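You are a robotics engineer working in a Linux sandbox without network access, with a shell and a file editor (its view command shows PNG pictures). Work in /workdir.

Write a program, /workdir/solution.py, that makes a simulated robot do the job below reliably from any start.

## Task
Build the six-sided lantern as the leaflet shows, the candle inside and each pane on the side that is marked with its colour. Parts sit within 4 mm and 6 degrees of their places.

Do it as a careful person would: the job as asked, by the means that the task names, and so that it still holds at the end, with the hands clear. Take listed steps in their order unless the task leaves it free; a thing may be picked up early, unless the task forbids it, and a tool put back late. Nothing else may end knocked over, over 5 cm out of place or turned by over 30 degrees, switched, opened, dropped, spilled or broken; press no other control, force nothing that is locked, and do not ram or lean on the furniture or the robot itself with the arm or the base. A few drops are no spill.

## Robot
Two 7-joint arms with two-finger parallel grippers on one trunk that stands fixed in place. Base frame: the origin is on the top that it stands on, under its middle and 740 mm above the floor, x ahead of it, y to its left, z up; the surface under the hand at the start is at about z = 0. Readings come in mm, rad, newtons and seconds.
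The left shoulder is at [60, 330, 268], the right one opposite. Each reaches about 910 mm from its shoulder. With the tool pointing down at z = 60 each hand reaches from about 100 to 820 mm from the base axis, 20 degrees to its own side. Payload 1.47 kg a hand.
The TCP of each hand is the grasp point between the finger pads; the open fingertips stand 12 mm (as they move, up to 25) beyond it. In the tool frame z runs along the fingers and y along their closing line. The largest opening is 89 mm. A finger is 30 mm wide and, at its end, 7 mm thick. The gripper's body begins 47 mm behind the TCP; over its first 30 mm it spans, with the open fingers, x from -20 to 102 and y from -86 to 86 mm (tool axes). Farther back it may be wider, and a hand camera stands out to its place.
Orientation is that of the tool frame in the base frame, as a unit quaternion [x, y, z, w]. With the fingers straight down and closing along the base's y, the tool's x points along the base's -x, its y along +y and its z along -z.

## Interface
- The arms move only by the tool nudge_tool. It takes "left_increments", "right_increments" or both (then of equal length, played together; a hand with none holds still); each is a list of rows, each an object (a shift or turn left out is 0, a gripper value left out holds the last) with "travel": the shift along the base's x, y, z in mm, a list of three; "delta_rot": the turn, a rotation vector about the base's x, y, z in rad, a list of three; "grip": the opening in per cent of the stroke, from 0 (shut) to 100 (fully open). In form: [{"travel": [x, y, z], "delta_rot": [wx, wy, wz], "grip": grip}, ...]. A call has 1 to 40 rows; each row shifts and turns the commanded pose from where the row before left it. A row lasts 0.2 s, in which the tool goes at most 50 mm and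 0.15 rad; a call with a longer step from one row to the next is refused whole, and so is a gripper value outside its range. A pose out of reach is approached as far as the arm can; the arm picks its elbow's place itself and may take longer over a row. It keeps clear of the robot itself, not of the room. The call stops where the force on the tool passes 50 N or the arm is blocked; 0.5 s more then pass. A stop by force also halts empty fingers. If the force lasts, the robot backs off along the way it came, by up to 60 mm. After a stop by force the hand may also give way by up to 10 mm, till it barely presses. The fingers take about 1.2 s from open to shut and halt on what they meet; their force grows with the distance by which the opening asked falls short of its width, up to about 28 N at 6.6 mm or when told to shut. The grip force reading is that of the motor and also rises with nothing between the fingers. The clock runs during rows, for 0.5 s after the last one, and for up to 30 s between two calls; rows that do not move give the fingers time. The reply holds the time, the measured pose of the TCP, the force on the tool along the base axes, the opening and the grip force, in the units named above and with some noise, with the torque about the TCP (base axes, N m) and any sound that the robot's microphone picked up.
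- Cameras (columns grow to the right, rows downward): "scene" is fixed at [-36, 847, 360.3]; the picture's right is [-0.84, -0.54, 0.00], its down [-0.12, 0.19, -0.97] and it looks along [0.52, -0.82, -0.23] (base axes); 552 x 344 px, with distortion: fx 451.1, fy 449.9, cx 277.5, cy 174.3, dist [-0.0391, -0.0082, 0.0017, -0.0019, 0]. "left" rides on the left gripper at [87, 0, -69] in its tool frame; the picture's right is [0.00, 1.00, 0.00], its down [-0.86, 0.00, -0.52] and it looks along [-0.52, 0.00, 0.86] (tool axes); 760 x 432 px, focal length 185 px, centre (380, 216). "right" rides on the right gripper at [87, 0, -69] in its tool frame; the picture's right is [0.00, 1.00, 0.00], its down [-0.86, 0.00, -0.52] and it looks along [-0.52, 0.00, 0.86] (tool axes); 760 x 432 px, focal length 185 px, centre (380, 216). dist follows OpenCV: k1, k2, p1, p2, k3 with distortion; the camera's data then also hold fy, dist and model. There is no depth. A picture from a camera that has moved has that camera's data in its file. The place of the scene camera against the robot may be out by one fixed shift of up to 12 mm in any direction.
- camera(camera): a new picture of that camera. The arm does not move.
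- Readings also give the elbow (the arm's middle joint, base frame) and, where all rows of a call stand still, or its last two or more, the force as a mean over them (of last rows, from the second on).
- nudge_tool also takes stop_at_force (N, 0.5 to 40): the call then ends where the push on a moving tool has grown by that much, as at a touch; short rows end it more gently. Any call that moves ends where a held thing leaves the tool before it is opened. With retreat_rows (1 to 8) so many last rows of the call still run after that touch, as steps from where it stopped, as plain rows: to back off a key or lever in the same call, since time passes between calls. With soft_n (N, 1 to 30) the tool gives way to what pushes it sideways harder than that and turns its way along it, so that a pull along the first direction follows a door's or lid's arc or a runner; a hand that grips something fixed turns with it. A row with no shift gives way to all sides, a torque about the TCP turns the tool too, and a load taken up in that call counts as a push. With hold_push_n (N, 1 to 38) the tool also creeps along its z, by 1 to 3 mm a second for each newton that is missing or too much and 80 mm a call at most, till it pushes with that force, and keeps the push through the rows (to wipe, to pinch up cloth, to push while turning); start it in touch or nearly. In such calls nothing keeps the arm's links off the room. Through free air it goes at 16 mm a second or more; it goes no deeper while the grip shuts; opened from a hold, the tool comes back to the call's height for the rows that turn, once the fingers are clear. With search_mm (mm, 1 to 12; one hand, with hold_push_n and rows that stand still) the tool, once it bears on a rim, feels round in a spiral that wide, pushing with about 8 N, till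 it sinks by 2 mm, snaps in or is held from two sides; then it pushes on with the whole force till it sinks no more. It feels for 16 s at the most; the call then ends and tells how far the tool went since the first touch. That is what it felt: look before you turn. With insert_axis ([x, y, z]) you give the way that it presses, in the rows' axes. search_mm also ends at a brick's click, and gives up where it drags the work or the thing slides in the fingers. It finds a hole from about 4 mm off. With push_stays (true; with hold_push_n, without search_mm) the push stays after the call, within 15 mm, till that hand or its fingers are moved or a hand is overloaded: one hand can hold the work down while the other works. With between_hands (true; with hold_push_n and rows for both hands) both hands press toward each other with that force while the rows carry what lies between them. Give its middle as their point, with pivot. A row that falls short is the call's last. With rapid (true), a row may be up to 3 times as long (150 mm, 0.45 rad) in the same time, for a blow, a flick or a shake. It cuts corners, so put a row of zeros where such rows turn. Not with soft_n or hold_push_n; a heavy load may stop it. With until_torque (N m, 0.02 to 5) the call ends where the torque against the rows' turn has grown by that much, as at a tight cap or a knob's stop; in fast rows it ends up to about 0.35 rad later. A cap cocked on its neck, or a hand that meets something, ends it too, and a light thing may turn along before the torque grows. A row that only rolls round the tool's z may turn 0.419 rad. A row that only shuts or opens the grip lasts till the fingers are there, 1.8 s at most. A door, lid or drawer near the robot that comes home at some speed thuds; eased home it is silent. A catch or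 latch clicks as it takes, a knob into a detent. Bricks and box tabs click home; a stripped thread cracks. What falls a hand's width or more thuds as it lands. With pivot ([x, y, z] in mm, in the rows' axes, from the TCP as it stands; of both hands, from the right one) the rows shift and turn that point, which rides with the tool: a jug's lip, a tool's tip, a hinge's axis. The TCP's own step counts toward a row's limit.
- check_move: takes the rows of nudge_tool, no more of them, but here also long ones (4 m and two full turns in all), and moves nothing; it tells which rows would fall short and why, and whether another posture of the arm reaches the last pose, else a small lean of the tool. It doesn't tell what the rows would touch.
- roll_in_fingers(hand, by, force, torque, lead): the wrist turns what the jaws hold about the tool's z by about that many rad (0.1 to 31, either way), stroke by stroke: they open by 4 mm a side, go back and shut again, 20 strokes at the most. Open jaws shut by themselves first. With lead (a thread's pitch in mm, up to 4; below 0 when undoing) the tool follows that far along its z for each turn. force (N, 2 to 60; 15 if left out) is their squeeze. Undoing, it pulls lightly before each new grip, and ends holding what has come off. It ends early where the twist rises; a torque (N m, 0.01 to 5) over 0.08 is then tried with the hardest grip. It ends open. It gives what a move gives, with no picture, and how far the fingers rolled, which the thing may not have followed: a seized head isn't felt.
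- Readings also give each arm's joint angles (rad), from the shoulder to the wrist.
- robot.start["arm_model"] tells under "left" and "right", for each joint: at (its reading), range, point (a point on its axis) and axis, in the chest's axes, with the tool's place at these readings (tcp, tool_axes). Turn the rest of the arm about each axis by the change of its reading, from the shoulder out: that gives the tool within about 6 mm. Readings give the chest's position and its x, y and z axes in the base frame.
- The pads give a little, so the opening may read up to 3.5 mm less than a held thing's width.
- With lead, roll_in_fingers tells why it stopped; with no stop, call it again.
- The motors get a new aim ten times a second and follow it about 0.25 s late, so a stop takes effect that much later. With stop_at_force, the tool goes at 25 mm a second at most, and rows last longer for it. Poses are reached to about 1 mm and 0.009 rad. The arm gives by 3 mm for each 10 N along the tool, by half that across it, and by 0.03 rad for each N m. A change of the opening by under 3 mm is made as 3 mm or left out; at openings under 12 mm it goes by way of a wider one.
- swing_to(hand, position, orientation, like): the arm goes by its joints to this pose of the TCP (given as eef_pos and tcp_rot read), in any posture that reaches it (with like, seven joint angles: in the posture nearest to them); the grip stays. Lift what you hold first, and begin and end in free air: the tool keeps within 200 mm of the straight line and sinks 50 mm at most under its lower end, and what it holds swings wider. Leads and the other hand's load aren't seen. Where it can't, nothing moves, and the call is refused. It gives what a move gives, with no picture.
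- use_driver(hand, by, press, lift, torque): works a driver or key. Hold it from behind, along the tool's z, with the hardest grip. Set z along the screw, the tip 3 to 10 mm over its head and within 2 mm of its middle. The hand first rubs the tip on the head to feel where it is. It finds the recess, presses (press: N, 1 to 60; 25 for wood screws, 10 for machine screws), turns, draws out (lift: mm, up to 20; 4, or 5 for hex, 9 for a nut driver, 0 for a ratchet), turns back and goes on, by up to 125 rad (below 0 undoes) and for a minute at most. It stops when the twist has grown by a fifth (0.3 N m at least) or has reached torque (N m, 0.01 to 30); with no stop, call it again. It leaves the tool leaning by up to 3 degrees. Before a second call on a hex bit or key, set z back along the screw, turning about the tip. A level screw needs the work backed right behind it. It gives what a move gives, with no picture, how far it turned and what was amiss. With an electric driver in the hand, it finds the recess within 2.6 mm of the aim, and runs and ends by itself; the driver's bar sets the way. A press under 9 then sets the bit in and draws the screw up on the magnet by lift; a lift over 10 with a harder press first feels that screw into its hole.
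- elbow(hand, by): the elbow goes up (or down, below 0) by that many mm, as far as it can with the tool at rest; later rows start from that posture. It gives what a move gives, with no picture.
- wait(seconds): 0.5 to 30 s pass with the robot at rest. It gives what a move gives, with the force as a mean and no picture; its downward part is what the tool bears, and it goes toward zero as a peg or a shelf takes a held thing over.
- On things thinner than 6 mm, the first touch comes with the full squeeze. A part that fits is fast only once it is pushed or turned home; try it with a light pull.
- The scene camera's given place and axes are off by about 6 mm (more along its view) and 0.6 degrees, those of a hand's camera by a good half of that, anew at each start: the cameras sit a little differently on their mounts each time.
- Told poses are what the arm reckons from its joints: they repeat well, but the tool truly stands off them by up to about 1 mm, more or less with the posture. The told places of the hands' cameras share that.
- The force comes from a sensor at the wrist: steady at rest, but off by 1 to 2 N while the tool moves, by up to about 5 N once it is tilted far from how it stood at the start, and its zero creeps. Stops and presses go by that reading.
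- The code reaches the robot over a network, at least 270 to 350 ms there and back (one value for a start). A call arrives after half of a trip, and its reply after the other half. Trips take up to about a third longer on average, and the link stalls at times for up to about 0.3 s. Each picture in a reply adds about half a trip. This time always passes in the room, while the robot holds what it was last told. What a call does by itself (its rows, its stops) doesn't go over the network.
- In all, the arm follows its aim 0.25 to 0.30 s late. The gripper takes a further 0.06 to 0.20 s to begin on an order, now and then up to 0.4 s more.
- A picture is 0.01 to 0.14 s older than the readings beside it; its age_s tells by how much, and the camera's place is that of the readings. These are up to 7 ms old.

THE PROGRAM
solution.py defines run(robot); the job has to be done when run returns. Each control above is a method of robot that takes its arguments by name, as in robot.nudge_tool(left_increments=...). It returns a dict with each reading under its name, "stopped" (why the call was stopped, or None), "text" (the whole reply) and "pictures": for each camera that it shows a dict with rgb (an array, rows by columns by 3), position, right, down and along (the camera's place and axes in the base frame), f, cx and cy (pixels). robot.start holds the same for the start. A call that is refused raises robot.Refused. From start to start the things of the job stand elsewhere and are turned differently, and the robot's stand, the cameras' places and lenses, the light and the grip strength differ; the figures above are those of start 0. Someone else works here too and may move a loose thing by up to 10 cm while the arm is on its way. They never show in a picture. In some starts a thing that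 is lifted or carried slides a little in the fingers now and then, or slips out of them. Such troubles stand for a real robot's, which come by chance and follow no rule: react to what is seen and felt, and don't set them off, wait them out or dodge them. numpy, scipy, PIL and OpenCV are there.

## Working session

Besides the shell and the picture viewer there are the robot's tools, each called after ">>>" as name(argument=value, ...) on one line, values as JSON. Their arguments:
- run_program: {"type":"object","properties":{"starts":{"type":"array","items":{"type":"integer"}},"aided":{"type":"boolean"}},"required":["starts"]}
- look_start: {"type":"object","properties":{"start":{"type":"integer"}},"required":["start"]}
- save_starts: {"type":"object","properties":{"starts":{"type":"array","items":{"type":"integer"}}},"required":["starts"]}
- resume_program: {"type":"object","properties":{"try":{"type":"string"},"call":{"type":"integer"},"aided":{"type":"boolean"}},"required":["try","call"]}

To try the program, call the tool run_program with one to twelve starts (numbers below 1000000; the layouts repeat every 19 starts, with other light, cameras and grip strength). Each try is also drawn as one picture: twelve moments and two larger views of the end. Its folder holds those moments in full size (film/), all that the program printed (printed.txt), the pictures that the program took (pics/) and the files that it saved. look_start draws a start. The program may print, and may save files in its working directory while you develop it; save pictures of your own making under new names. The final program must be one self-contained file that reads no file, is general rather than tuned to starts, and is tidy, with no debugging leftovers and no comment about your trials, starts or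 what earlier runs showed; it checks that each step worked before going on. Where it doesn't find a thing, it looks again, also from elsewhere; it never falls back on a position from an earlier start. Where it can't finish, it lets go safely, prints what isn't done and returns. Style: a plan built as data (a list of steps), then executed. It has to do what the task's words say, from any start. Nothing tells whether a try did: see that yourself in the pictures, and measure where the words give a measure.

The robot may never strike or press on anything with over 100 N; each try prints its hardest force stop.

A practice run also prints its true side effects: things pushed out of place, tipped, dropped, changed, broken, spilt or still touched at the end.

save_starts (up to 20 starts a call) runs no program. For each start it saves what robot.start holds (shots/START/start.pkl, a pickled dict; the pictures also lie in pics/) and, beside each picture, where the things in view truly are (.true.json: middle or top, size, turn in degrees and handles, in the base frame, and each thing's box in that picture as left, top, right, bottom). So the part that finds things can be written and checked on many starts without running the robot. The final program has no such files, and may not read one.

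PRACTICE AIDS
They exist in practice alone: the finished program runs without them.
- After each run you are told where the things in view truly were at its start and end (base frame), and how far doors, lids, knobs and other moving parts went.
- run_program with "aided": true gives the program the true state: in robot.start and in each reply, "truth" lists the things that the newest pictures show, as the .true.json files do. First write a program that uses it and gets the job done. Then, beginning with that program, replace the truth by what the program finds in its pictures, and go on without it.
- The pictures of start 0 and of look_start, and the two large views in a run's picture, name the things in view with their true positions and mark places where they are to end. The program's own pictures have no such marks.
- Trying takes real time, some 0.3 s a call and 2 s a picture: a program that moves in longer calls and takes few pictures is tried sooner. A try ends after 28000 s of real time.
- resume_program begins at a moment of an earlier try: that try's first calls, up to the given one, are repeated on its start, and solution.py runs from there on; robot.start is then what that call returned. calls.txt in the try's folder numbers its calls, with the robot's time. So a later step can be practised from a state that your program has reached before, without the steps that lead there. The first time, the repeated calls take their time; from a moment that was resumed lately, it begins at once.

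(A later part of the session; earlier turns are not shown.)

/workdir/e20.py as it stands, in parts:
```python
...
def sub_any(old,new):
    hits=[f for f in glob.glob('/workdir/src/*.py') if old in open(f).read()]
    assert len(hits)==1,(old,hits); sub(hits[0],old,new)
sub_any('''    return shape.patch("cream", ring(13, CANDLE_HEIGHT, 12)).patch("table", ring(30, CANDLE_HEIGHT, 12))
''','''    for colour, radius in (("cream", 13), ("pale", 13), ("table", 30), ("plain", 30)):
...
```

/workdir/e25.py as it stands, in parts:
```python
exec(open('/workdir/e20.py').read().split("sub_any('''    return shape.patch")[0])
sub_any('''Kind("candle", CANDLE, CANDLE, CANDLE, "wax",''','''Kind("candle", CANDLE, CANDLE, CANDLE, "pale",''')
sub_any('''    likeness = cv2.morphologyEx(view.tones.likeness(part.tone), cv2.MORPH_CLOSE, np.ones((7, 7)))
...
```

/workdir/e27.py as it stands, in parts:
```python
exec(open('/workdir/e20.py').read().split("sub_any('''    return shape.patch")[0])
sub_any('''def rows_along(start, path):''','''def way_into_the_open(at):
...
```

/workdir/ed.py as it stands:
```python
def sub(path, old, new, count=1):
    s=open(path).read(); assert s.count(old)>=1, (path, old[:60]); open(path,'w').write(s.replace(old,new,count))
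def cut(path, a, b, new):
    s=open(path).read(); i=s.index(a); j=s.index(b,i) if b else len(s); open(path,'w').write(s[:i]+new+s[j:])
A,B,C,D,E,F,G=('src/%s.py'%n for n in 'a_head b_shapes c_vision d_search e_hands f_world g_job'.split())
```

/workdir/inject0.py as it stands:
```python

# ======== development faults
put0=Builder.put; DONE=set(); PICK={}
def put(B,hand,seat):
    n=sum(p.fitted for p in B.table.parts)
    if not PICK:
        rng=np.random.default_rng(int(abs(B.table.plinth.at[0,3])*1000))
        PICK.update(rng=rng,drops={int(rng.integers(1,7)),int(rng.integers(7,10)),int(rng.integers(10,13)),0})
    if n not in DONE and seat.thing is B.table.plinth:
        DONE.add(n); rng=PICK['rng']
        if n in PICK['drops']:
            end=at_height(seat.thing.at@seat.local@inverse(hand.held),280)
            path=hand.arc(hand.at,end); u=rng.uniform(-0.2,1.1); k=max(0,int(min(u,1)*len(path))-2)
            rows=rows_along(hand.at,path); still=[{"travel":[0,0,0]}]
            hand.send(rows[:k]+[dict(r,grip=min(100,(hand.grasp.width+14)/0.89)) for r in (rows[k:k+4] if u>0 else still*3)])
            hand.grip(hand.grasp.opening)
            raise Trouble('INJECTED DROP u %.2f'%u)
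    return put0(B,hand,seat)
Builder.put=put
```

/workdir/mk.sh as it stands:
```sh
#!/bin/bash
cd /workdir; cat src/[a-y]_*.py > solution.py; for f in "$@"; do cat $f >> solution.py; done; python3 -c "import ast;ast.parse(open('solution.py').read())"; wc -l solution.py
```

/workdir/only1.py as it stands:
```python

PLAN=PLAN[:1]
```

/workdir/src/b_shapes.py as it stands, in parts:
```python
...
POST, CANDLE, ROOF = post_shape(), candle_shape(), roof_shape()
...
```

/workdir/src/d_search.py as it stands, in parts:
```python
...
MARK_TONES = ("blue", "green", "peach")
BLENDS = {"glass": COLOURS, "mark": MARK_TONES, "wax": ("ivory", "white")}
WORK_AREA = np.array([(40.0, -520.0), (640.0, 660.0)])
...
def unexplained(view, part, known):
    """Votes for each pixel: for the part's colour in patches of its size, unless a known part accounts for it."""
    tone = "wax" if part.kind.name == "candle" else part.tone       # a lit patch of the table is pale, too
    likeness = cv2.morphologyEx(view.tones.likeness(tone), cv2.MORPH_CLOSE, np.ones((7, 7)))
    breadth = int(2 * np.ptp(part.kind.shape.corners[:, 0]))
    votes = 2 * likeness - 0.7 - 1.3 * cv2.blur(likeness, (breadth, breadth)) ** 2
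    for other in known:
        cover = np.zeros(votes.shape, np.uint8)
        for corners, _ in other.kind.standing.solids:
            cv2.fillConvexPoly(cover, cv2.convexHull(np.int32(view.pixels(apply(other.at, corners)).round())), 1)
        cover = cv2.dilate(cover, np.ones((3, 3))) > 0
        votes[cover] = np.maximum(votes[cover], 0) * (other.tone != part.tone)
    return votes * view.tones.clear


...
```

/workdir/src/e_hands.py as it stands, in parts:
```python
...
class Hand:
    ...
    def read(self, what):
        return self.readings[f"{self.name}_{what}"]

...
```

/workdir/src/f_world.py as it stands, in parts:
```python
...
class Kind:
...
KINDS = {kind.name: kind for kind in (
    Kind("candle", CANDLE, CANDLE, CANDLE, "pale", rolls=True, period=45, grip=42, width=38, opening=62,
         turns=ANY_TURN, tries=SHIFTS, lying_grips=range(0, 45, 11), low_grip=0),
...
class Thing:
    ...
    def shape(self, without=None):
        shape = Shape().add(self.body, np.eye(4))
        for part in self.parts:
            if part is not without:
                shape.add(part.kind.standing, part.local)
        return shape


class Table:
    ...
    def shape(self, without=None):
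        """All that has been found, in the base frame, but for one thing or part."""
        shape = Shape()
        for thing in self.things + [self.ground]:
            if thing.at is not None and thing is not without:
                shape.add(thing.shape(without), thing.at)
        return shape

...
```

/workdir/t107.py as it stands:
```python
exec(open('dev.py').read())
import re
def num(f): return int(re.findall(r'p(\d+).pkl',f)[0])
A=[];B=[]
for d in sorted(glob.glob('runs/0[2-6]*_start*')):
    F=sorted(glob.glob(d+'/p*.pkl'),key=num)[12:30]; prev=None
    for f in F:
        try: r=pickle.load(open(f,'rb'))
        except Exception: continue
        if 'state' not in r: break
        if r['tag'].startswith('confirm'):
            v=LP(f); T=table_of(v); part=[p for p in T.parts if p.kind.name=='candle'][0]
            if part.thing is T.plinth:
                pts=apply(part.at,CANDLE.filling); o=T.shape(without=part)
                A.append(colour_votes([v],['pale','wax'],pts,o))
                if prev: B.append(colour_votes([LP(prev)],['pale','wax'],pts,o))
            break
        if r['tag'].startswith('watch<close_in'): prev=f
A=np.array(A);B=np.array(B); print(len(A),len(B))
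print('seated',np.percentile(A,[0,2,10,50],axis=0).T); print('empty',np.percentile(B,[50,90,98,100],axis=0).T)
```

View /workdir/v.png

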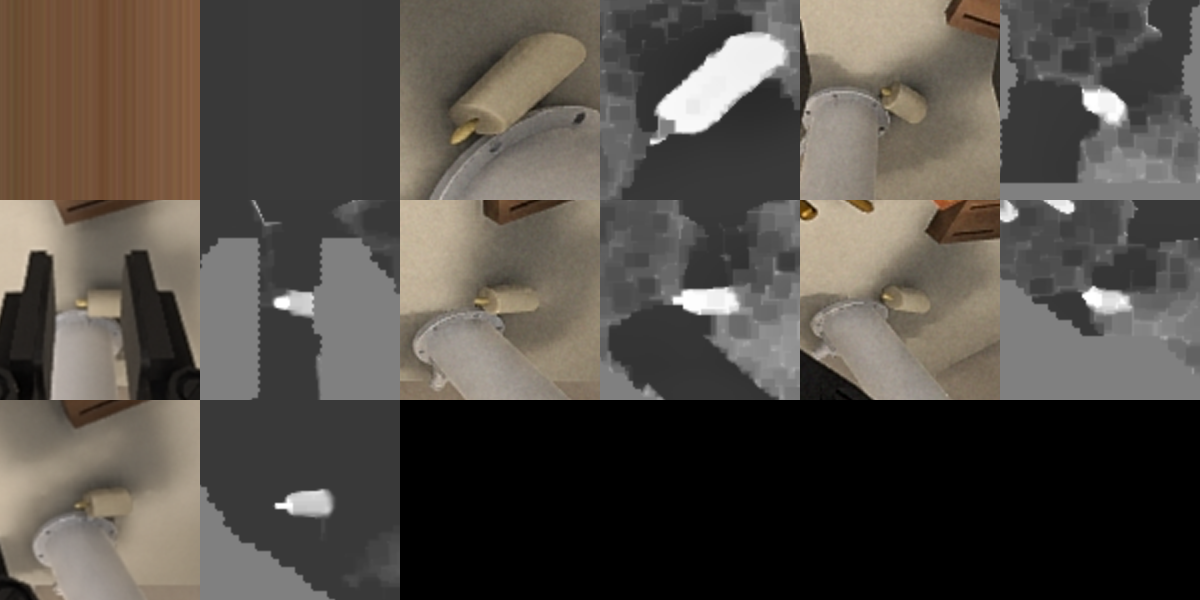

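```bash
cd /workdir && export OMP_NUM_THREADS=1; cat > e28.py <<'EOF'
exec(open('/workdir/e20.py').read().split("sub_any('''    return shape.patch")[0])
sub_any('''"wax": ("ivory", "white")}''','''"wax": ("ivory", "pale"), "surely wax": ("ivory", "white")}''')
sub_any('''Kind("candle", CANDLE, CANDLE, CANDLE, "pale",''','''Kind("candle", CANDLE, CANDLE, CANDLE, "wax",''')
sub_any('''    tone = "wax" if part.kind.name == "candle" else part.tone       # a lit patch of the table is pale, too
''','''    tone = "surely wax" if part.tone == "wax" else part.tone        # a lit patch of the table is pale, too
''')
EOF
python3 e28.py; timeout 250 python3 t107.py & timeout 250 python3 t39.py 37 5 43; wait
```

```text
65 38
seated [[0.23 0.35 0.44 0.57]
 [0.58 0.62 0.68 0.79]]
empty [[0.   0.16 0.18 0.18]
 [0.   0.16 0.18 0.19]]
37 w0.94 023_start7/p210.pkl candle [156.0, -337.0, 19.0] 90 err 3.9 dt 0.0 dy 0.0 26s
5 w1.18 023_start0/p212.pkl candle [198.0, -30.0, 19.0] 90 err 1.0 dt 0.0 dy 0.0 18s
43 w1.10 023_start8/p205.pkl candle [302.0, 15.0, 23.0] 91 err 5.3 dt 3.0 dy 0.0 19s
[0.94 1.1  1.18]
3 bad 3 median [3.87 0.   0.   1.1 ]
```

```bash
cd /workdir && awk 'length>120' src/*.py; ./mk.sh spy.py inject0.py only1.py
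```

```text
2145 solution.py
```

>>> run_program(starts=[1000,1009,1001,1003,1004,1006], aided=true)

```text
start 1000: the program ran to its end; ended at 178 s after 86 calls; force stops 0; side effects: none; picture: runs/068_start1000/film.png
truly, at the start (base frame, mm): lantern plinth middle [347.0, 21.0, 11.0], turned -101.0 degrees; lantern post middle [222.0, 305.0, 70.0], turned -73.0 degrees; lantern post middle [239.0, 252.0, 70.0], turned -73.0 degrees; lantern post middle [255.0, 200.0, 70.0], turned -73.0 degrees; lantern post middle [280.0, 322.0, 70.0], turned -73.0 degrees; lantern post middle [296.0, 270.0, 70.0], turned -73.0 degrees; lantern post middle [312.0, 217.0, 70.0], turned -73.0 degrees; orange pane middle [265.0, -172.0, 62.0], turned -81.0 degrees; green pane middle [319.0, -163.0, 62.0], turned -81.0 degrees; blue pane middle [278.0, -255.0, 62.0], turned -81.0 degrees; orange pane middle [387.0, -237.0, 62.0], turned -81.0 degrees; green pane middle [369.0, -155.0, 62.0], turned -81.0 degrees; blue pane middle [332.0, -246.0, 62.0], turned -81.0 degrees; flameless votive middle [200.0, 47.0, 34.0], turned -19.0 degrees; lantern roof middle [592.0, 288.0, 51.0], turned -41.0 degrees; pane holder middle [324.0, -205.0, 12.0], turned -81.0 degrees
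truly, at the end (base frame, mm): lantern plinth middle [347.0, 21.0, 11.0], turned -101.0 degrees; lantern post middle [222.0, 305.0, 70.0], turned -73.0 degrees; lantern post middle [239.0, 252.0, 70.0], turned -73.0 degrees; lantern post middle [255.0, 200.0, 70.0], turned -73.0 degrees; lantern post middle [280.0, 322.0, 70.0], turned -73.0 degrees; lantern post middle [296.0, 270.0, 70.0], turned -73.0 degrees; lantern post middle [312.0, 217.0, 70.0], turned -73.0 degrees; orange pane middle [265.0, -172.0, 62.0], turned -81.0 degrees; green pane middle [319.0, -163.0, 62.0], turned -81.0 degrees; blue pane middle [278.0, -255.0, 62.0], turned -81.0 degrees; orange pane middle [387.0, -237.0, 62.0], turned -81.0 degrees; green pane middle [369.0, -155.0, 62.0], turned -81.0 degrees; blue pane middle [332.0, -246.0, 62.0], turned -81.0 degrees; flameless votive middle [347.0, 21.0, 42.0], turned -24.0 degrees; lantern roof middle [592.0, 288.0, 51.0], turned -41.0 degrees; pane holder middle [324.0, -205.0, 12.0], turned -81.0 degrees
[46] SOUND ['heard: thud']
[47] candle: INJECTED DROP u 0.74
[54] FOUND ('candle', '[208. -57.  34.] err [-1.4  0.2  0. ] lean 0.0/0 yaw 0/2') 
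[86] The lantern is built.
time 177.5 cpu 15

start 1009: the program ran to its end; ended at 270 s after 116 calls; force stops 0; side effects: none; picture: runs/068_start1009/film.png
truly, at the start (base frame, mm): lantern plinth middle [276.0, 156.0, 11.0], turned 23.0 degrees; lantern post middle [235.0, 421.0, 70.0], turned -90.0 degrees; lantern post middle [235.0, 366.0, 70.0], turned -90.0 degrees; lantern post middle [234.0, 311.0, 70.0], turned -90.0 degrees; lantern post middle [295.0, 421.0, 70.0], turned -90.0 degrees; lantern post middle [295.0, 366.0, 70.0], turned -90.0 degrees; lantern post middle [294.0, 311.0, 70.0], turned -90.0 degrees; orange pane middle [238.0, -1.0, 62.0], turned -100.0 degrees; green pane middle [293.0, -10.0, 62.0], turned -100.0 degrees; blue pane middle [224.0, -84.0, 62.0], turned -100.0 degrees; orange pane middle [333.0, -102.0, 62.0], turned -100.0 degrees; green pane middle [343.0, -19.0, 62.0], turned -100.0 degrees; blue pane middle [279.0, -93.0, 62.0], turned -100.0 degrees; flameless votive middle [419.0, 41.0, 34.0], turned 80.0 degrees; lantern roof middle [476.0, 462.0, 51.0], turned 178.0 degrees; leaflet middle [629.0, 100.0, 133.0], turned -90.0 degrees
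truly, at the end (base frame, mm): lantern plinth middle [276.0, 156.0, 11.0], turned 23.0 degrees; lantern post middle [235.0, 421.0, 70.0], turned -90.0 degrees; lantern post middle [235.0, 366.0, 70.0], turned -90.0 degrees; lantern post middle [234.0, 311.0, 70.0], turned -90.0 degrees; lantern post middle [295.0, 421.0, 70.0], turned -90.0 degrees; lantern post middle [295.0, 366.0, 70.0], turned -90.0 degrees; lantern post middle [294.0, 311.0, 70.0], turned -90.0 degrees; orange pane middle [238.0, -1.0, 62.0], turned -100.0 degrees; green pane middle [293.0, -10.0, 62.0], turned -100.0 degrees; blue pane middle [224.0, -84.0, 62.0], turned -100.0 degrees; orange pane middle [333.0, -102.0, 62.0], turned -100.0 degrees; green pane middle [343.0, -19.0, 62.0], turned -100.0 degrees; blue pane middle [279.0, -93.0, 62.0], turned -100.0 degrees; flameless votive middle [276.0, 157.0, 42.0], turned 155.0 degrees; lantern roof middle [476.0, 462.0, 51.0], turned 178.0 degrees; post holder middle [265.0, 366.0, 11.0], turned -90.0 degrees
[47] SOUND ['heard: thud, thud']
[48] candle: INJECTED DROP u 0.40
[63] FOUND ('table', '[466. 310.  19.] err [ 0.2 -0.6 -0.2] lean 90.0/90 yaw -160/19') 
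[65] WAY pass left cost 300 lean 0
[86] TWO SIDES candle s0.38 [ 0.8 -0.3 -0.9 -0.2  0.9  0. ] [419. -47. 282.] err [-1.3  0.5  0.8] lean 1.1/1 yaw 158/22
[88] WAY seat right cost 0 lean 1
[116] The lantern is built.
time 270.3 cpu 44

start 1001: the program ran to its end; ended at 281 s after 121 calls; force stops 0; side effects: none; picture: runs/068_start1001/film.png
truly, at the start (base frame, mm): lantern plinth middle [367.0, 56.0, 11.0], turned 112.0 degrees; lantern post middle [108.0, 210.0, 70.0], turned -77.0 degrees; lantern post middle [121.0, 157.0, 70.0], turned -77.0 degrees; lantern post middle [133.0, 103.0, 70.0], turned -77.0 degrees; lantern post middle [166.0, 224.0, 70.0], turned -77.0 degrees; lantern post middle [179.0, 171.0, 70.0], turned -77.0 degrees; lantern post middle [192.0, 117.0, 70.0], turned -77.0 degrees; orange pane middle [317.0, -120.0, 62.0], turned -100.0 degrees; green pane middle [371.0, -130.0, 62.0], turned -100.0 degrees; blue pane middle [302.0, -203.0, 62.0], turned -100.0 degrees; orange pane middle [410.0, -223.0, 62.0], turned -100.0 degrees; green pane middle [422.0, -139.0, 62.0], turned -100.0 degrees; blue pane middle [356.0, -213.0, 62.0], turned -100.0 degrees; flameless votive middle [215.0, -73.0, 34.0], turned 22.0 degrees; lantern roof middle [448.0, 380.0, 51.0], turned -110.0 degrees; leaflet middle [589.0, -16.0, 133.0], turned -87.0 degrees
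truly, at the end (base frame, mm): lantern plinth middle [367.0, 56.0, 11.0], turned 112.0 degrees; lantern post middle [108.0, 210.0, 70.0], turned -77.0 degrees; lantern post middle [121.0, 157.0, 70.0], turned -77.0 degrees; lantern post middle [133.0, 103.0, 70.0], turned -77.0 degrees; lantern post middle [166.0, 224.0, 70.0], turned -77.0 degrees; lantern post middle [179.0, 171.0, 70.0], turned -77.0 degrees; lantern post middle [192.0, 117.0, 70.0], turned -77.0 degrees; orange pane middle [317.0, -120.0, 62.0], turned -100.0 degrees; green pane middle [371.0, -130.0, 62.0], turned -100.0 degrees; blue pane middle [302.0, -203.0, 62.0], turned -100.0 degrees; orange pane middle [410.0, -223.0, 62.0], turned -100.0 degrees; green pane middle [422.0, -139.0, 62.0], turned -100.0 degrees; blue pane middle [356.0, -213.0, 62.0], turned -100.0 degrees; flameless votive middle [367.0, 57.0, 42.0], turned -176.0 degrees; lantern roof middle [448.0, 380.0, 51.0], turned -110.0 degrees; pane holder middle [362.0, -171.0, 12.0], turned -100.0 degrees
[47] SOUND ['heard: thud']
[48] candle: INJECTED DROP u 0.05
[64] FOUND ('table', '[349. 108.  41.] err [ 0.1  1.  -0.2] lean 86.0/90 yaw -31/-33') 
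[67] WAY pass left cost 300 lean 4
[87] TWO SIDES candle s0.40 [-0.2 -0.7  0.2 -0.3 -0.7 -0. ] [419. -45. 284.] err [0.  1.2 0.6] lean 0.4/0 yaw -43/44
[89] WAY seat right cost 40 lean 10
[121] The lantern is built.
time 280.9 cpu 45

start 1003: the program ran to its end; ended at 264 s after 118 calls; force stops 0; side effects: none; picture: runs/068_start1003/film.png
truly, at the start (base frame, mm): lantern plinth middle [200.0, -16.0, 11.0], turned -12.0 degrees; lantern post middle [306.0, 285.0, 70.0], turned -122.0 degrees; lantern post middle [277.0, 239.0, 70.0], turned -122.0 degrees; lantern post middle [248.0, 192.0, 70.0], turned -122.0 degrees; lantern post middle [357.0, 254.0, 70.0], turned -122.0 degrees; lantern post middle [328.0, 207.0, 70.0], turned -122.0 degrees; lantern post middle [299.0, 160.0, 70.0], turned -122.0 degrees; orange pane middle [223.0, -163.0, 62.0], turned -120.0 degrees; green pane middle [271.0, -190.0, 62.0], turned -120.0 degrees; blue pane middle [181.0, -236.0, 62.0], turned -120.0 degrees; orange pane middle [277.0, -291.0, 62.0], turned -120.0 degrees; green pane middle [315.0, -216.0, 62.0], turned -120.0 degrees; blue pane middle [229.0, -263.0, 62.0], turned -120.0 degrees; flameless votive middle [389.0, 9.0, 34.0], turned 44.0 degrees; lantern roof middle [520.0, 326.0, 51.0], turned 45.0 degrees; pane holder middle [248.0, -226.0, 12.0], turned -120.0 degrees
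truly, at the end (base frame, mm): lantern plinth middle [200.0, -16.0, 11.0], turned -12.0 degrees; lantern post middle [306.0, 285.0, 70.0], turned -122.0 degrees; lantern post middle [277.0, 239.0, 70.0], turned -122.0 degrees; lantern post middle [248.0, 192.0, 70.0], turned -122.0 degrees; lantern post middle [357.0, 254.0, 70.0], turned -122.0 degrees; lantern post middle [328.0, 207.0, 70.0], turned -122.0 degrees; lantern post middle [299.0, 160.0, 70.0], turned -122.0 degrees; orange pane middle [223.0, -163.0, 62.0], turned -120.0 degrees; green pane middle [271.0, -190.0, 62.0], turned -120.0 degrees; blue pane middle [181.0, -236.0, 62.0], turned -120.0 degrees; orange pane middle [277.0, -291.0, 62.0], turned -120.0 degrees; green pane middle [315.0, -216.0, 62.0], turned -120.0 degrees; blue pane middle [229.0, -263.0, 62.0], turned -120.0 degrees; flameless votive middle [201.0, -16.0, 42.0], turned 160.0 degrees; lantern roof middle [520.0, 326.0, 51.0], turned 45.0 degrees; post holder middle [302.0, 223.0, 11.0], turned -122.0 degrees
[44] SOUND ['heard: thud']
[45] candle: INJECTED DROP u 0.99
[61] FOUND ('table', '[335. -99.  19.] err [-0.9  1.3 -0. ] lean 90.0/90 yaw -121/60') 
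[63] WAY pass right cost 300 lean 0
[75] REPOSTURE right travel<pass_over<fetch
[85] TWO SIDES candle s0.34 [ 0.2  0.  -0.4 -2.9 -2.3  0. ] [421.  47. 283.] err [-0.7  0.7 -0.1] lean 3.5/4 yaw -41/-153
[87] WAY seat left cost 0 lean 4
[118] The lantern is built.
time 263.6 cpu 48

start 1004: the program ran to its end; ended at 359 s after 141 calls; force stops 0; side effects: none; picture: runs/068_start1004/film.png
truly, at the start (base frame, mm): lantern plinth middle [290.0, 22.0, 11.0], turned 19.0 degrees; lantern post middle [271.0, 306.0, 70.0], turned -105.0 degrees; lantern post middle [257.0, 253.0, 70.0], turned -105.0 degrees; lantern post middle [243.0, 200.0, 70.0], turned -105.0 degrees; lantern post middle [329.0, 291.0, 70.0], turned -105.0 degrees; lantern post middle [315.0, 237.0, 70.0], turned -105.0 degrees; lantern post middle [301.0, 184.0, 70.0], turned -105.0 degrees; orange pane middle [188.0, -142.0, 62.0], turned -114.0 degrees; green pane middle [238.0, -164.0, 62.0], turned -114.0 degrees; blue pane middle [154.0, -218.0, 62.0], turned -114.0 degrees; orange pane middle [254.0, -264.0, 62.0], turned -114.0 degrees; green pane middle [285.0, -186.0, 62.0], turned -114.0 degrees; blue pane middle [204.0, -241.0, 62.0], turned -114.0 degrees; flameless votive middle [459.0, 84.0, 34.0], turned 147.0 degrees; lantern roof middle [506.0, 301.0, 51.0], turned 92.0 degrees; post holder middle [286.0, 245.0, 11.0], turned -105.0 degrees
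truly, at the end (base frame, mm): lantern plinth middle [290.0, 22.0, 11.0], turned 19.0 degrees; lantern post middle [271.0, 306.0, 70.0], turned -105.0 degrees; lantern post middle [257.0, 253.0, 70.0], turned -105.0 degrees; lantern post middle [243.0, 200.0, 70.0], turned -105.0 degrees; lantern post middle [329.0, 291.0, 70.0], turned -105.0 degrees; lantern post middle [315.0, 237.0, 70.0], turned -105.0 degrees; lantern post middle [301.0, 184.0, 70.0], turned -105.0 degrees; orange pane middle [188.0, -142.0, 62.0], turned -114.0 degrees; green pane middle [238.0, -164.0, 62.0], turned -114.0 degrees; blue pane middle [154.0, -218.0, 62.0], turned -114.0 degrees; orange pane middle [254.0, -264.0, 62.0], turned -114.0 degrees; green pane middle [285.0, -186.0, 62.0], turned -114.0 degrees; blue pane middle [204.0, -241.0, 62.0], turned -114.0 degrees; flameless votive middle [291.0, 21.0, 42.0], turned 142.0 degrees; lantern roof middle [506.0, 301.0, 51.0], turned 92.0 degrees; post holder middle [286.0, 245.0, 11.0], turned -105.0 degrees
[44] SOUND ['heard: thud']
[45] candle: INJECTED DROP u 0.36
[61] FOUND ('table', '[482.   1.  19.] err [ 1.1  0.8 -0. ] lean 90.0/90 yaw 47/-129') 
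[63] WAY move right cost 622 lean 0
[92] FOUND ('table', '[ 397. -265.   19.] err [-0.5  2.5 -0. ] lean 90.0/90 yaw 4/6') 
[94] WAY pass right cost 300 lean 0
[114] TWO SIDES candle s0.40 [ 0.4 -0.4 -0.2 -0.7 -1.   0. ] [421.  46. 282.] err [-0.3  1.   0.4] lean 1.1/1 yaw 63/-85
[116] WAY seat left cost 0 lean 1
[141] The lantern is built.
time 358.5 cpu 60

start 1006: the program ran to its end; ended at 273 s after 117 calls; force stops 0; side effects: none; picture: runs/068_start1006/film.png
truly, at the start (base frame, mm): lantern plinth middle [177.0, -45.0, 11.0], turned -100.0 degrees; lantern post middle [197.0, 261.0, 70.0], turned -93.0 degrees; lantern post middle [194.0, 207.0, 70.0], turned -93.0 degrees; lantern post middle [191.0, 152.0, 70.0], turned -93.0 degrees; lantern post middle [257.0, 258.0, 70.0], turned -93.0 degrees; lantern post middle [254.0, 203.0, 70.0], turned -93.0 degrees; lantern post middle [251.0, 148.0, 70.0], turned -93.0 degrees; orange pane middle [419.0, -149.0, 62.0], turned -122.0 degrees; green pane middle [466.0, -179.0, 62.0], turned -122.0 degrees; blue pane middle [374.0, -220.0, 62.0], turned -122.0 degrees; orange pane middle [467.0, -279.0, 62.0], turned -122.0 degrees; green pane middle [509.0, -206.0, 62.0], turned -122.0 degrees; blue pane middle [421.0, -250.0, 62.0], turned -122.0 degrees; flameless votive middle [348.0, 46.0, 34.0], turned 75.0 degrees; lantern roof middle [582.0, 303.0, 51.0], turned 7.0 degrees; post holder middle [224.0, 205.0, 11.0], turned -93.0 degrees
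truly, at the end (base frame, mm): lantern plinth middle [177.0, -45.0, 11.0], turned -100.0 degrees; lantern post middle [197.0, 261.0, 70.0], turned -93.0 degrees; lantern post middle [194.0, 207.0, 70.0], turned -93.0 degrees; lantern post middle [191.0, 152.0, 70.0], turned -93.0 degrees; lantern post middle [257.0, 258.0, 70.0], turned -93.0 degrees; lantern post middle [254.0, 203.0, 70.0], turned -93.0 degrees; lantern post middle [251.0, 148.0, 70.0], turned -93.0 degrees; orange pane middle [419.0, -149.0, 62.0], turned -122.0 degrees; green pane middle [466.0, -179.0, 62.0], turned -122.0 degrees; blue pane middle [374.0, -220.0, 62.0], turned -122.0 degrees; orange pane middle [467.0, -279.0, 62.0], turned -122.0 degrees; green pane middle [509.0, -206.0, 62.0], turned -122.0 degrees; blue pane middle [421.0, -250.0, 62.0], turned -122.0 degrees; flameless votive middle [177.0, -45.0, 42.0], turned 77.0 degrees; lantern roof middle [582.0, 303.0, 51.0], turned 7.0 degrees; pane holder middle [442.0, -213.0, 12.0], turned -122.0 degrees
[41] SOUND ['heard: thud']
[42] candle: INJECTED DROP u 0.42
[58] FOUND ('table', '[437. 106.  19.] err [ 3.  2. -0.] lean 90.0/90 yaw -58/124') 
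[61] WAY pass left cost 300 lean 0
[73] REPOSTURE left travel<pass_over<fetch
[83] TWO SIDES candle s0.45 [ 0.7 -1.3 -0.2  0.4 -0.1 -0. ] [420. -44. 283.] err [1.2 1.  1.5] lean 0.2/1 yaw 150/-63
[85] WAY seat right cost 40 lean 10
[117] The lantern is built.
time 273.1 cpu 46
```

```bash
cd /workdir && ./mk.sh && cp solution.py sol_v36.py && cp -r src src_v36 && python3 -m pyflakes solution.py 2>&1 | head; grep -n "print(\|open(\|truth" solution.py
```

```text
2043 solution.py
python3.13: No module named pyflakes
843:def way_into_the_open(at):
1017:        up, down = way_into_the_open(self.at), way_into_the_open(goal)[::-1]
2001:                print(f"{name_of(part.colour, part.kind.name)}: {trouble}")
2026:                print(trouble)
2040:        print(f"Stopped: {trouble}.")
2043:    print(f"Not done: {left}." if to_do else "The lantern is built.")
```

>>> run_program(starts=[131,132,133,134,135,136,137,138,139,140])

```text
start 131: the program ran to its end; ended at 891 s after 451 calls; force stops 0; side effects: none; picture: runs/069_start131/film.png
truly, at the start (base frame, mm): lantern plinth middle [366.0, 42.0, 11.0], turned -26.0 degrees; lantern post middle [257.0, 358.0, 70.0], turned -103.0 degrees; lantern post middle [245.0, 304.0, 70.0], turned -103.0 degrees; lantern post middle [232.0, 250.0, 70.0], turned -103.0 degrees; lantern post middle [316.0, 344.0, 70.0], turned -103.0 degrees; lantern post middle [303.0, 290.0, 70.0], turned -103.0 degrees; lantern post middle [291.0, 237.0, 70.0], turned -103.0 degrees; orange pane middle [354.0, -127.0, 62.0], turned -93.0 degrees; green pane middle [408.0, -129.0, 62.0], turned -93.0 degrees; blue pane middle [350.0, -211.0, 62.0], turned -93.0 degrees; orange pane middle [460.0,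 -216.0, 62.0], turned -93.0 degrees; green pane middle [460.0, -132.0, 62.0], turned -93.0 degrees; blue pane middle [405.0, -213.0, 62.0], turned -93.0 degrees; flameless votive middle [221.0, 164.0, 34.0], turned -90.0 degrees; lantern roof middle [493.0, 341.0, 51.0], turned -30.0 degrees; post holder middle [274.0, 297.0, 11.0], turned -103.0 degrees
truly, at the end (base frame, mm): lantern plinth middle [367.0, 42.0, 11.0], turned -26.0 degrees; lantern post middle [370.0, -18.0, 70.0], turned -86.0 degrees; lantern post middle [313.0, 68.0, 70.0], turned 154.0 degrees; lantern post middle [317.0, 8.0, 70.0], turned -147.0 degrees; lantern post middle [420.0, 15.0, 70.0], turned -27.0 degrees; lantern post middle [363.0, 102.0, 70.0], turned 94.0 degrees; lantern post middle [416.0, 75.0, 70.0], turned 34.0 degrees; orange pane middle [315.0, 39.0, 76.0], turned -86.0 degrees; green pane middle [344.0, -4.0, 76.0], turned 154.0 degrees; blue pane middle [395.0, -1.0, 76.0], turned -147.0 degrees; orange pane middle [419.0, 45.0, 76.0], turned -86.0 degrees; green pane middle [389.0, 89.0, 76.0], turned 154.0 degrees; blue pane middle [338.0, 85.0, 76.0], turned -146.0 degrees; lantern roof middle [367.0, 41.0, 173.0], turned -86.0 degrees; post holder middle [274.0, 297.0, 11.0], turned -103.0 degrees; pane holder middle [404.0, -171.0, 12.0], turned -93.0 degrees
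The lantern is built.

start 132: the program ran to its end; ended at 971 s after 503 calls; force stops 0; side effects: none; picture: runs/069_start132/film.png
truly, at the start (base frame, mm): lantern plinth middle [177.0, -45.0, 11.0], turned -100.0 degrees; lantern post middle [197.0, 261.0, 70.0], turned -93.0 degrees; lantern post middle [194.0, 207.0, 70.0], turned -93.0 degrees; lantern post middle [191.0, 152.0, 70.0], turned -93.0 degrees; lantern post middle [257.0, 258.0, 70.0], turned -93.0 degrees; lantern post middle [254.0, 203.0, 70.0], turned -93.0 degrees; lantern post middle [251.0, 148.0, 70.0], turned -93.0 degrees; orange pane middle [420.0, -149.0, 62.0], turned -122.0 degrees; green pane middle [466.0, -179.0, 62.0], turned -122.0 degrees; blue pane middle [375.0, -220.0, 62.0], turned -122.0 degrees; orange pane middle [467.0, -279.0, 62.0], turned -122.0 degrees; green pane middle [509.0, -206.0, 62.0], turned -122.0 degrees; blue pane middle [421.0, -250.0, 62.0], turned -122.0 degrees; flameless votive middle [348.0, 46.0, 34.0], turned 75.0 degrees; lantern roof middle [582.0, 303.0, 51.0], turned 7.0 degrees; leaflet middle [662.0, -41.0, 133.0], turned -90.0 degrees
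truly, at the end (base frame, mm): lantern plinth middle [177.0, -45.0, 11.0], turned -100.0 degrees; lantern post middle [166.0, -104.0, 70.0], turned -101.0 degrees; lantern post middle [188.0, 14.0, 70.0], turned 79.0 degrees; lantern post middle [223.0, -84.0, 70.0], turned -41.0 degrees; lantern post middle [234.0, -25.0, 70.0], turned 20.0 degrees; orange pane middle [195.0, -94.0, 76.0], turned -160.0 degrees; green pane middle [229.0, -55.0, 76.0], turned -100.0 degrees; blue pane middle [212.0, -6.0, 76.0], turned -40.0 degrees; orange pane middle [159.0, 4.0, 76.0], turned -160.0 degrees; lantern roof middle [177.0, -46.0, 173.0], turned -100.0 degrees; pane holder middle [442.0, -213.0, 12.0], turned -122.0 degrees; post holder middle [224.0, 205.0, 11.0], turned -93.0 degrees; leaflet middle [662.0, -41.0, 133.0], turned -90.0 degrees
The lantern is built.

start 133: the program ran to its end; ended at 875 s after 445 calls; force stops 0; side effects: none; picture: runs/069_start133/film.png
truly, at the start (base frame, mm): lantern plinth middle [448.0, 65.0, 11.0], turned -6.0 degrees; lantern post middle [193.0, 278.0, 70.0], turned -59.0 degrees; lantern post middle [222.0, 231.0, 70.0], turned -59.0 degrees; lantern post middle [250.0, 184.0, 70.0], turned -59.0 degrees; lantern post middle [245.0, 310.0, 70.0], turned -59.0 degrees; lantern post middle [273.0, 262.0, 70.0], turned -59.0 degrees; lantern post middle [302.0, 215.0, 70.0], turned -59.0 degrees; orange pane middle [415.0, -73.0, 62.0], turned -103.0 degrees; green pane middle [469.0, -86.0, 62.0], turned -103.0 degrees; blue pane middle [396.0, -155.0, 62.0], turned -103.0 degrees; orange pane middle [503.0, -180.0, 62.0], turned -103.0 degrees; green pane middle [518.0, -98.0, 62.0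], turned -103.0 degrees; blue pane middle [449.0, -168.0, 62.0], turned -103.0 degrees; flameless votive middle [222.0, 70.0, 34.0], turned -107.0 degrees; lantern roof middle [539.0, 352.0, 51.0], turned 161.0 degrees; pane holder middle [457.0, -126.0, 12.0], turned -103.0 degrees
truly, at the end (base frame, mm): lantern plinth middle [448.0, 65.0, 11.0], turned -6.0 degrees; lantern post middle [389.0, 70.0, 70.0], turned 175.0 degrees; lantern post middle [508.0, 59.0, 70.0], turned -6.0 degrees; lantern post middle [473.0, 10.0, 70.0], turned -66.0 degrees; lantern post middle [424.0, 119.0, 70.0], turned 115.0 degrees; lantern post middle [413.0, 16.0, 70.0], turned -126.0 degrees; lantern post middle [483.0, 113.0, 70.0], turned 53.0 degrees; green pane middle [453.0, 117.0, 76.0], turned 174.0 degrees; blue pane middle [406.0, 95.0, 76.0], turned -126.0 degrees; green pane middle [444.0, 13.0, 76.0], turned 174.0 degrees; blue pane middle [491.0, 35.0, 76.0], turned -126.0 degrees; lantern roof middle [449.0, 64.0, 173.0], turned 114.0 degrees; post holder middle [247.0, 247.0, 11.0], turned -59.0 degrees; pane holder middle [457.0, -126.0, 12.0], turned -103.0 degrees
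The lantern is built.

start 134: the program ran to its end; ended at 884 s after 460 calls; force stops 0; side effects: none; picture: runs/069_start134/film.png
truly, at the start (base frame, mm): lantern plinth middle [226.0, 97.0, 11.0], turned 67.0 degrees; lantern post middle [212.0, 414.0, 70.0], turned -92.0 degrees; lantern post middle [210.0, 359.0, 70.0], turned -92.0 degrees; lantern post middle [208.0, 304.0, 70.0], turned -92.0 degrees; lantern post middle [272.0, 411.0, 70.0], turned -92.0 degrees; lantern post middle [270.0, 356.0, 70.0], turned -92.0 degrees; lantern post middle [268.0, 301.0, 70.0], turned -92.0 degrees; orange pane middle [314.0, -153.0, 62.0], turned -62.0 degrees; green pane middle [363.0, -127.0, 62.0], turned -62.0 degrees; blue pane middle [353.0, -227.0, 62.0], turned -62.0 degrees; orange pane middle [450.0, -176.0, 62.0], turned -62.0 degrees; green pane middle [408.0, -103.0, 62.0], turned -62.0 degrees; blue pane middle [402.0, -202.0, 62.0], turned -62.0 degrees; flameless votive middle [359.0, 79.0, 34.0], turned -90.0 degrees; lantern roof middle [426.0, 453.0, 51.0], turned 74.0 degrees; pane holder middle [381.0, -165.0, 12.0], turned -62.0 degrees
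truly, at the end (base frame, mm): lantern plinth middle [226.0, 97.0, 11.0], turned 67.0 degrees; lantern post middle [190.0, 145.0, 70.0], turned 127.0 degrees; lantern post middle [203.0, 42.0, 70.0], turned -113.0 degrees; lantern post middle [166.0, 90.0, 70.0], turned -173.0 degrees; lantern post middle [286.0, 105.0, 70.0], turned 7.0 degrees; lantern post middle [263.0, 49.0, 70.0], turned -53.0 degrees; orange pane middle [233.0, 46.0, 76.0], turned -173.0 degrees; green pane middle [275.0, 77.0, 76.0], turned -113.0 degrees; green pane middle [178.0, 118.0, 76.0], turned -113.0 degrees; blue pane middle [185.0, 65.0, 76.0], turned 127.0 degrees; lantern roof middle [226.0, 96.0, 173.0], turned 7.0 degrees; pane holder middle [380.0, -165.0, 12.0], turned -62.0 degrees; post holder middle [240.0, 358.0, 11.0], turned -92.0 degrees; leaflet middle [597.0, -19.0, 133.0], turned -90.0 degrees
The lantern is built.

start 135: the program ran to its end; ended at 899 s after 457 calls; force stops 0; side effects: none; picture: runs/069_start135/film.png
truly, at the start (base frame, mm): lantern plinth middle [276.0, 156.0, 11.0], turned 23.0 degrees; lantern post middle [235.0, 421.0, 70.0], turned -90.0 degrees; lantern post middle [235.0, 366.0, 70.0], turned -90.0 degrees; lantern post middle [234.0, 311.0, 70.0], turned -90.0 degrees; lantern post middle [295.0, 421.0, 70.0], turned -90.0 degrees; lantern post middle [295.0, 366.0, 70.0], turned -90.0 degrees; lantern post middle [294.0, 311.0, 70.0], turned -90.0 degrees; orange pane middle [238.0, -1.0, 62.0], turned -100.0 degrees; green pane middle [293.0, -10.0, 62.0], turned -100.0 degrees; blue pane middle [224.0, -84.0, 62.0], turned -100.0 degrees; orange pane middle [333.0, -102.0, 62.0], turned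 -100.0 degrees; green pane middle [343.0, -19.0, 62.0], turned -100.0 degrees; blue pane middle [279.0, -93.0, 62.0], turned -100.0 degrees; flameless votive middle [419.0, 41.0, 34.0], turned 80.0 degrees; lantern roof middle [476.0, 462.0, 51.0], turned 178.0 degrees; leaflet middle [629.0, 100.0, 133.0], turned -90.0 degrees
truly, at the end (base frame, mm): lantern plinth middle [276.0, 156.0, 11.0], turned 23.0 degrees; lantern post middle [228.0, 192.0, 70.0], turned 143.0 degrees; lantern post middle [268.0, 96.0, 70.0], turned -98.0 degrees; lantern post middle [220.0, 133.0, 70.0], turned -157.0 degrees; lantern post middle [324.0, 119.0, 70.0], turned -36.0 degrees; lantern post middle [331.0, 179.0, 70.0], turned 23.0 degrees; lantern post middle [284.0, 215.0, 70.0], turned 83.0 degrees; orange pane middle [307.0, 197.0, 76.0], turned -37.0 degrees; green pane middle [296.0, 107.0, 76.0], turned 23.0 degrees; blue pane middle [327.0, 149.0, 76.0], turned -97.0 degrees; orange pane middle [245.0, 114.0, 76.0], turned -37.0 degrees; green pane middle [255.0, 203.0, 76.0], turned 22.0 degrees; blue pane middle [224.0, 162.0, 76.0], turned -97.0 degrees; lantern roof middle [276.0, 155.0, 173.0], turned 142.0 degrees; post holder middle [264.0, 366.0, 11.0], turned -90.0 degrees; leaflet middle [629.0, 100.0, 133.0], turned -90.0 degrees
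The lantern is built.

start 136: the program ran to its end; ended at 899 s after 453 calls; force stops 0; side effects: none; picture: runs/069_start136/film.png
truly, at the start (base frame, mm): lantern plinth middle [429.0, -2.0, 11.0], turned 180.0 degrees; lantern post middle [156.0, 172.0, 70.0], turned -62.0 degrees; lantern post middle [182.0, 123.0, 70.0], turned -62.0 degrees; lantern post middle [207.0, 74.0, 70.0], turned -62.0 degrees; lantern post middle [209.0, 200.0, 70.0], turned -62.0 degrees; lantern post middle [235.0, 151.0, 70.0], turned -62.0 degrees; lantern post middle [260.0, 102.0, 70.0], turned -62.0 degrees; orange pane middle [359.0, -189.0, 62.0], turned -123.0 degrees; green pane middle [406.0, -219.0, 62.0], turned -123.0 degrees; blue pane middle [314.0, -260.0, 62.0], turned -123.0 degrees; orange pane middle [406.0, -319.0, 62.0], turned -123.0 degrees; green pane middle [449.0, -247.0, 62.0], turned -123.0 degrees; blue pane middle [360.0, -290.0, 62.0], turned -123.0 degrees; flameless votive middle [260.0, -4.0, 34.0], turned -114.0 degrees; lantern roof middle [457.0, 353.0, 51.0], turned -152.0 degrees; pane holder middle [381.0, -253.0, 12.0], turned -123.0 degrees
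truly, at the end (base frame, mm): lantern plinth middle [429.0, -2.0, 11.0], turned 180.0 degrees; lantern post middle [399.0, -54.0, 70.0], turned -120.0 degrees; lantern post middle [459.0, -54.0, 70.0], turned -61.0 degrees; lantern post middle [369.0, -2.0, 70.0], turned 180.0 degrees; lantern post middle [489.0, -2.0, 70.0], turned 0.0 degrees; orange pane middle [384.0, -27.0, 76.0], turned -60.0 degrees; green pane middle [429.0, -53.0, 76.0], turned 180.0 degrees; blue pane middle [474.0, -28.0, 76.0], turned -121.0 degrees; lantern roof middle [430.0, -3.0, 173.0], turned 180.0 degrees; pane holder middle [381.0, -253.0, 12.0], turned -123.0 degrees; post holder middle [208.0, 137.0, 11.0], turned -62.0 degrees; leaflet middle [658.0, -32.0, 133.0], turned -91.0 degrees
The lantern is built.

start 137: the program ran to its end; ended at 962 s after 470 calls; force stops 0; side effects: none; picture: runs/069_start137/film.png
truly, at the start (base frame, mm): lantern plinth middle [349.0, 17.0, 11.0], turned 174.0 degrees; lantern post middle [285.0, 320.0, 70.0], turned -90.0 degrees; lantern post middle [285.0, 265.0, 70.0], turned -90.0 degrees; lantern post middle [285.0, 210.0, 70.0], turned -90.0 degrees; lantern post middle [345.0, 320.0, 70.0], turned -90.0 degrees; lantern post middle [345.0, 265.0, 70.0], turned -90.0 degrees; lantern post middle [345.0, 210.0, 70.0], turned -90.0 degrees; orange pane middle [221.0, -142.0, 62.0], turned -101.0 degrees; green pane middle [275.0, -153.0, 62.0], turned -101.0 degrees; blue pane middle [205.0, -224.0, 62.0], turned -101.0 degrees; orange pane middle [313.0, -246.0, 62.0], turned -101.0 degrees; green pane middle [326.0, -163.0, 62.0], turned -101.0 degrees; blue pane middle [259.0, -235.0, 62.0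], turned -101.0 degrees; flameless votive middle [202.0, 139.0, 34.0], turned -78.0 degrees; lantern roof middle [450.0, 224.0, 51.0], turned -92.0 degrees; pane holder middle [265.0, -194.0, 12.0], turned -101.0 degrees
truly, at the end (base frame, mm): lantern plinth middle [349.0, 17.0, 11.0], turned 174.0 degrees; lantern post middle [314.0, -32.0, 70.0], turned -126.0 degrees; lantern post middle [409.0, 11.0, 70.0], turned -6.0 degrees; lantern post middle [374.0, -38.0, 70.0], turned -65.0 degrees; green pane middle [344.0, -35.0, 76.0], turned 175.0 degrees; blue pane middle [392.0, -13.0, 76.0], turned -126.0 degrees; lantern roof middle [349.0, 16.0, 173.0], turned -126.0 degrees; post holder middle [315.0, 265.0, 11.0], turned -90.0 degrees; pane holder middle [265.0, -194.0, 12.0], turned -101.0 degrees
The lantern is built.

start 138: the program ran to its end; ended at 970 s after 470 calls; force stops 0; side effects: none; picture: runs/069_start138/film.png
truly, at the start (base frame, mm): lantern plinth middle [319.0, 146.0, 11.0], turned 169.0 degrees; lantern post middle [209.0, 437.0, 70.0], turned -73.0 degrees; lantern post middle [225.0, 385.0, 70.0], turned -73.0 degrees; lantern post middle [241.0, 332.0, 70.0], turned -73.0 degrees; lantern post middle [266.0, 455.0, 70.0], turned -73.0 degrees; lantern post middle [283.0, 402.0, 70.0], turned -73.0 degrees; lantern post middle [299.0, 350.0, 70.0], turned -73.0 degrees; orange pane middle [353.0, -1.0, 62.0], turned -109.0 degrees; green pane middle [404.0, -19.0, 62.0], turned -109.0 degrees; blue pane middle [325.0, -80.0, 62.0], turned -109.0 degrees; orange pane middle [429.0, -117.0, 62.0], turned -109.0 degrees; green pane middle [453.0, -36.0, 62.0], turned -109.0 degrees; blue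 pane middle [377.0, -98.0, 62.0], turned -109.0 degrees; flameless votive middle [139.0, 134.0, 34.0], turned -145.0 degrees; lantern roof middle [451.0, 418.0, 51.0], turned 23.0 degrees; leaflet middle [609.0, 45.0, 133.0], turned -93.0 degrees
truly, at the end (base frame, mm): lantern plinth middle [320.0, 146.0, 11.0], turned 169.0 degrees; lantern post middle [339.0, 89.0, 70.0], turned -72.0 degrees; lantern post middle [280.0, 101.0, 70.0], turned -131.0 degrees; lantern post middle [260.0, 157.0, 70.0], turned 169.0 degrees; lantern post middle [379.0, 135.0, 70.0], turned -11.0 degrees; lantern post middle [300.0, 203.0, 70.0], turned 109.0 degrees; lantern post middle [359.0, 192.0, 70.0], turned 49.0 degrees; green pane middle [309.0, 95.0, 76.0], turned -10.0 degrees; blue pane middle [359.0, 112.0, 76.0], turned -131.0 degrees; green pane middle [329.0, 197.0, 76.0], turned -10.0 degrees; blue pane middle [280.0, 180.0, 76.0], turned -130.0 degrees; lantern roof middle [320.0, 145.0, 173.0], turned -11.0 degrees; post holder middle [254.0, 393.0, 11.0], turned -73.0 degrees; leaflet middle [609.0, 45.0, 133.0], turned -93.0 degrees; pane holder middle [388.0, -58.0, 12.0], turned -109.0 degrees
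The lantern is built.

start 139: the program ran to its end; ended at 900 s after 454 calls; force stops 0; side effects: none; picture: runs/069_start139/film.png
truly, at the start (base frame, mm): lantern plinth middle [409.0, -72.0, 11.0], turned 174.0 degrees; lantern post middle [284.0, 264.0, 70.0], turned -82.0 degrees; lantern post middle [293.0, 210.0, 70.0], turned -82.0 degrees; lantern post middle [301.0, 155.0, 70.0], turned -82.0 degrees; lantern post middle [344.0, 273.0, 70.0], turned -82.0 degrees; lantern post middle [352.0, 219.0, 70.0], turned -82.0 degrees; lantern post middle [360.0, 164.0, 70.0], turned -82.0 degrees; orange pane middle [265.0, -212.0, 62.0], turned -113.0 degrees; green pane middle [316.0, -233.0, 62.0], turned -113.0 degrees; blue pane middle [232.0, -289.0, 62.0], turned -113.0 degrees; orange pane middle [333.0, -332.0, 62.0], turned -113.0 degrees; green pane middle [363.0, -254.0, 62.0], turned -113.0 degrees; blue pane middle [283.0, -311.0, 62.0], turned -113.0 degrees; flameless votive middle [118.0, 237.0, 34.0], turned 164.0 degrees; lantern roof middle [567.0, 306.0, 51.0], turned -74.0 degrees; pane holder middle [297.0, -271.0, 12.0], turned -113.0 degrees
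truly, at the end (base frame, mm): lantern plinth middle [409.0, -72.0, 11.0], turned 174.0 degrees; lantern post middle [349.0, -65.0, 70.0], turned 173.0 degrees; lantern post middle [384.0, -16.0, 70.0], turned 114.0 degrees; lantern post middle [433.0, -126.0, 70.0], turned -67.0 degrees; lantern post middle [373.0, -120.0, 70.0], turned -126.0 degrees; lantern post middle [468.0, -78.0, 70.0], turned -6.0 degrees; orange pane middle [361.0, -93.0, 76.0], turned -67.0 degrees; green pane middle [403.0, -123.0, 76.0], turned 174.0 degrees; blue pane middle [450.0, -102.0, 76.0], turned -127.0 degrees; blue pane middle [367.0, -41.0, 76.0], turned -125.0 degrees; lantern roof middle [409.0, -72.0, 173.0], turned -126.0 degrees; pane holder middle [297.0, -271.0, 12.0], turned -113.0 degrees; post holder middle [322.0, 214.0, 11.0], turned -81.0 degrees; leaflet middle [644.0, -83.0, 133.0], turned -81.0 degrees
The lantern is built.

start 140: the program ran to its end; ended at 904 s after 468 calls; force stops 0; side effects: none; picture: runs/069_start140/film.png
truly, at the start (base frame, mm): lantern plinth middle [416.0, -73.0, 11.0], turned 37.0 degrees; lantern post middle [302.0, 247.0, 70.0], turned -107.0 degrees; lantern post middle [286.0, 195.0, 70.0], turned -107.0 degrees; lantern post middle [270.0, 142.0, 70.0], turned -107.0 degrees; lantern post middle [360.0, 230.0, 70.0], turned -107.0 degrees; lantern post middle [343.0, 177.0, 70.0], turned -107.0 degrees; lantern post middle [327.0, 124.0, 70.0], turned -107.0 degrees; orange pane middle [321.0, -291.0, 62.0], turned -62.0 degrees; green pane middle [370.0, -265.0, 62.0], turned -62.0 degrees; blue pane middle [361.0, -365.0, 62.0], turned -62.0 degrees; orange pane middle [458.0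, -312.0, 62.0], turned -62.0 degrees; green pane middle [415.0, -240.0, 62.0], turned -62.0 degrees; blue pane middle [410.0, -338.0, 62.0], turned -62.0 degrees; flameless votive middle [249.0, 34.0, 34.0], turned 75.0 degrees; lantern roof middle [508.0, 258.0, 51.0], turned 140.0 degrees; pane holder middle [388.0, -302.0, 12.0], turned -62.0 degrees
truly, at the end (base frame, mm): lantern plinth middle [416.0, -73.0, 11.0], turned 37.0 degrees; lantern post middle [361.0, -50.0, 70.0], turned 158.0 degrees; lantern post middle [368.0, -110.0, 70.0], turned -143.0 degrees; lantern post middle [423.0, -133.0, 70.0], turned -83.0 degrees; lantern post middle [471.0, -97.0, 70.0], turned -22.0 degrees; orange pane middle [396.0, -121.0, 76.0], turned -23.0 degrees; green pane middle [447.0, -115.0, 76.0], turned 37.0 degrees; blue pane middle [364.0, -80.0, 76.0], turned 97.0 degrees; lantern roof middle [415.0, -74.0, 173.0], turned 97.0 degrees; pane holder middle [388.0, -302.0, 12.0], turned -62.0 degrees; post holder middle [315.0, 186.0, 11.0], turned -107.0 degrees; leaflet middle [653.0, -119.0, 133.0], turned -90.0 degrees
The lantern is built.
```

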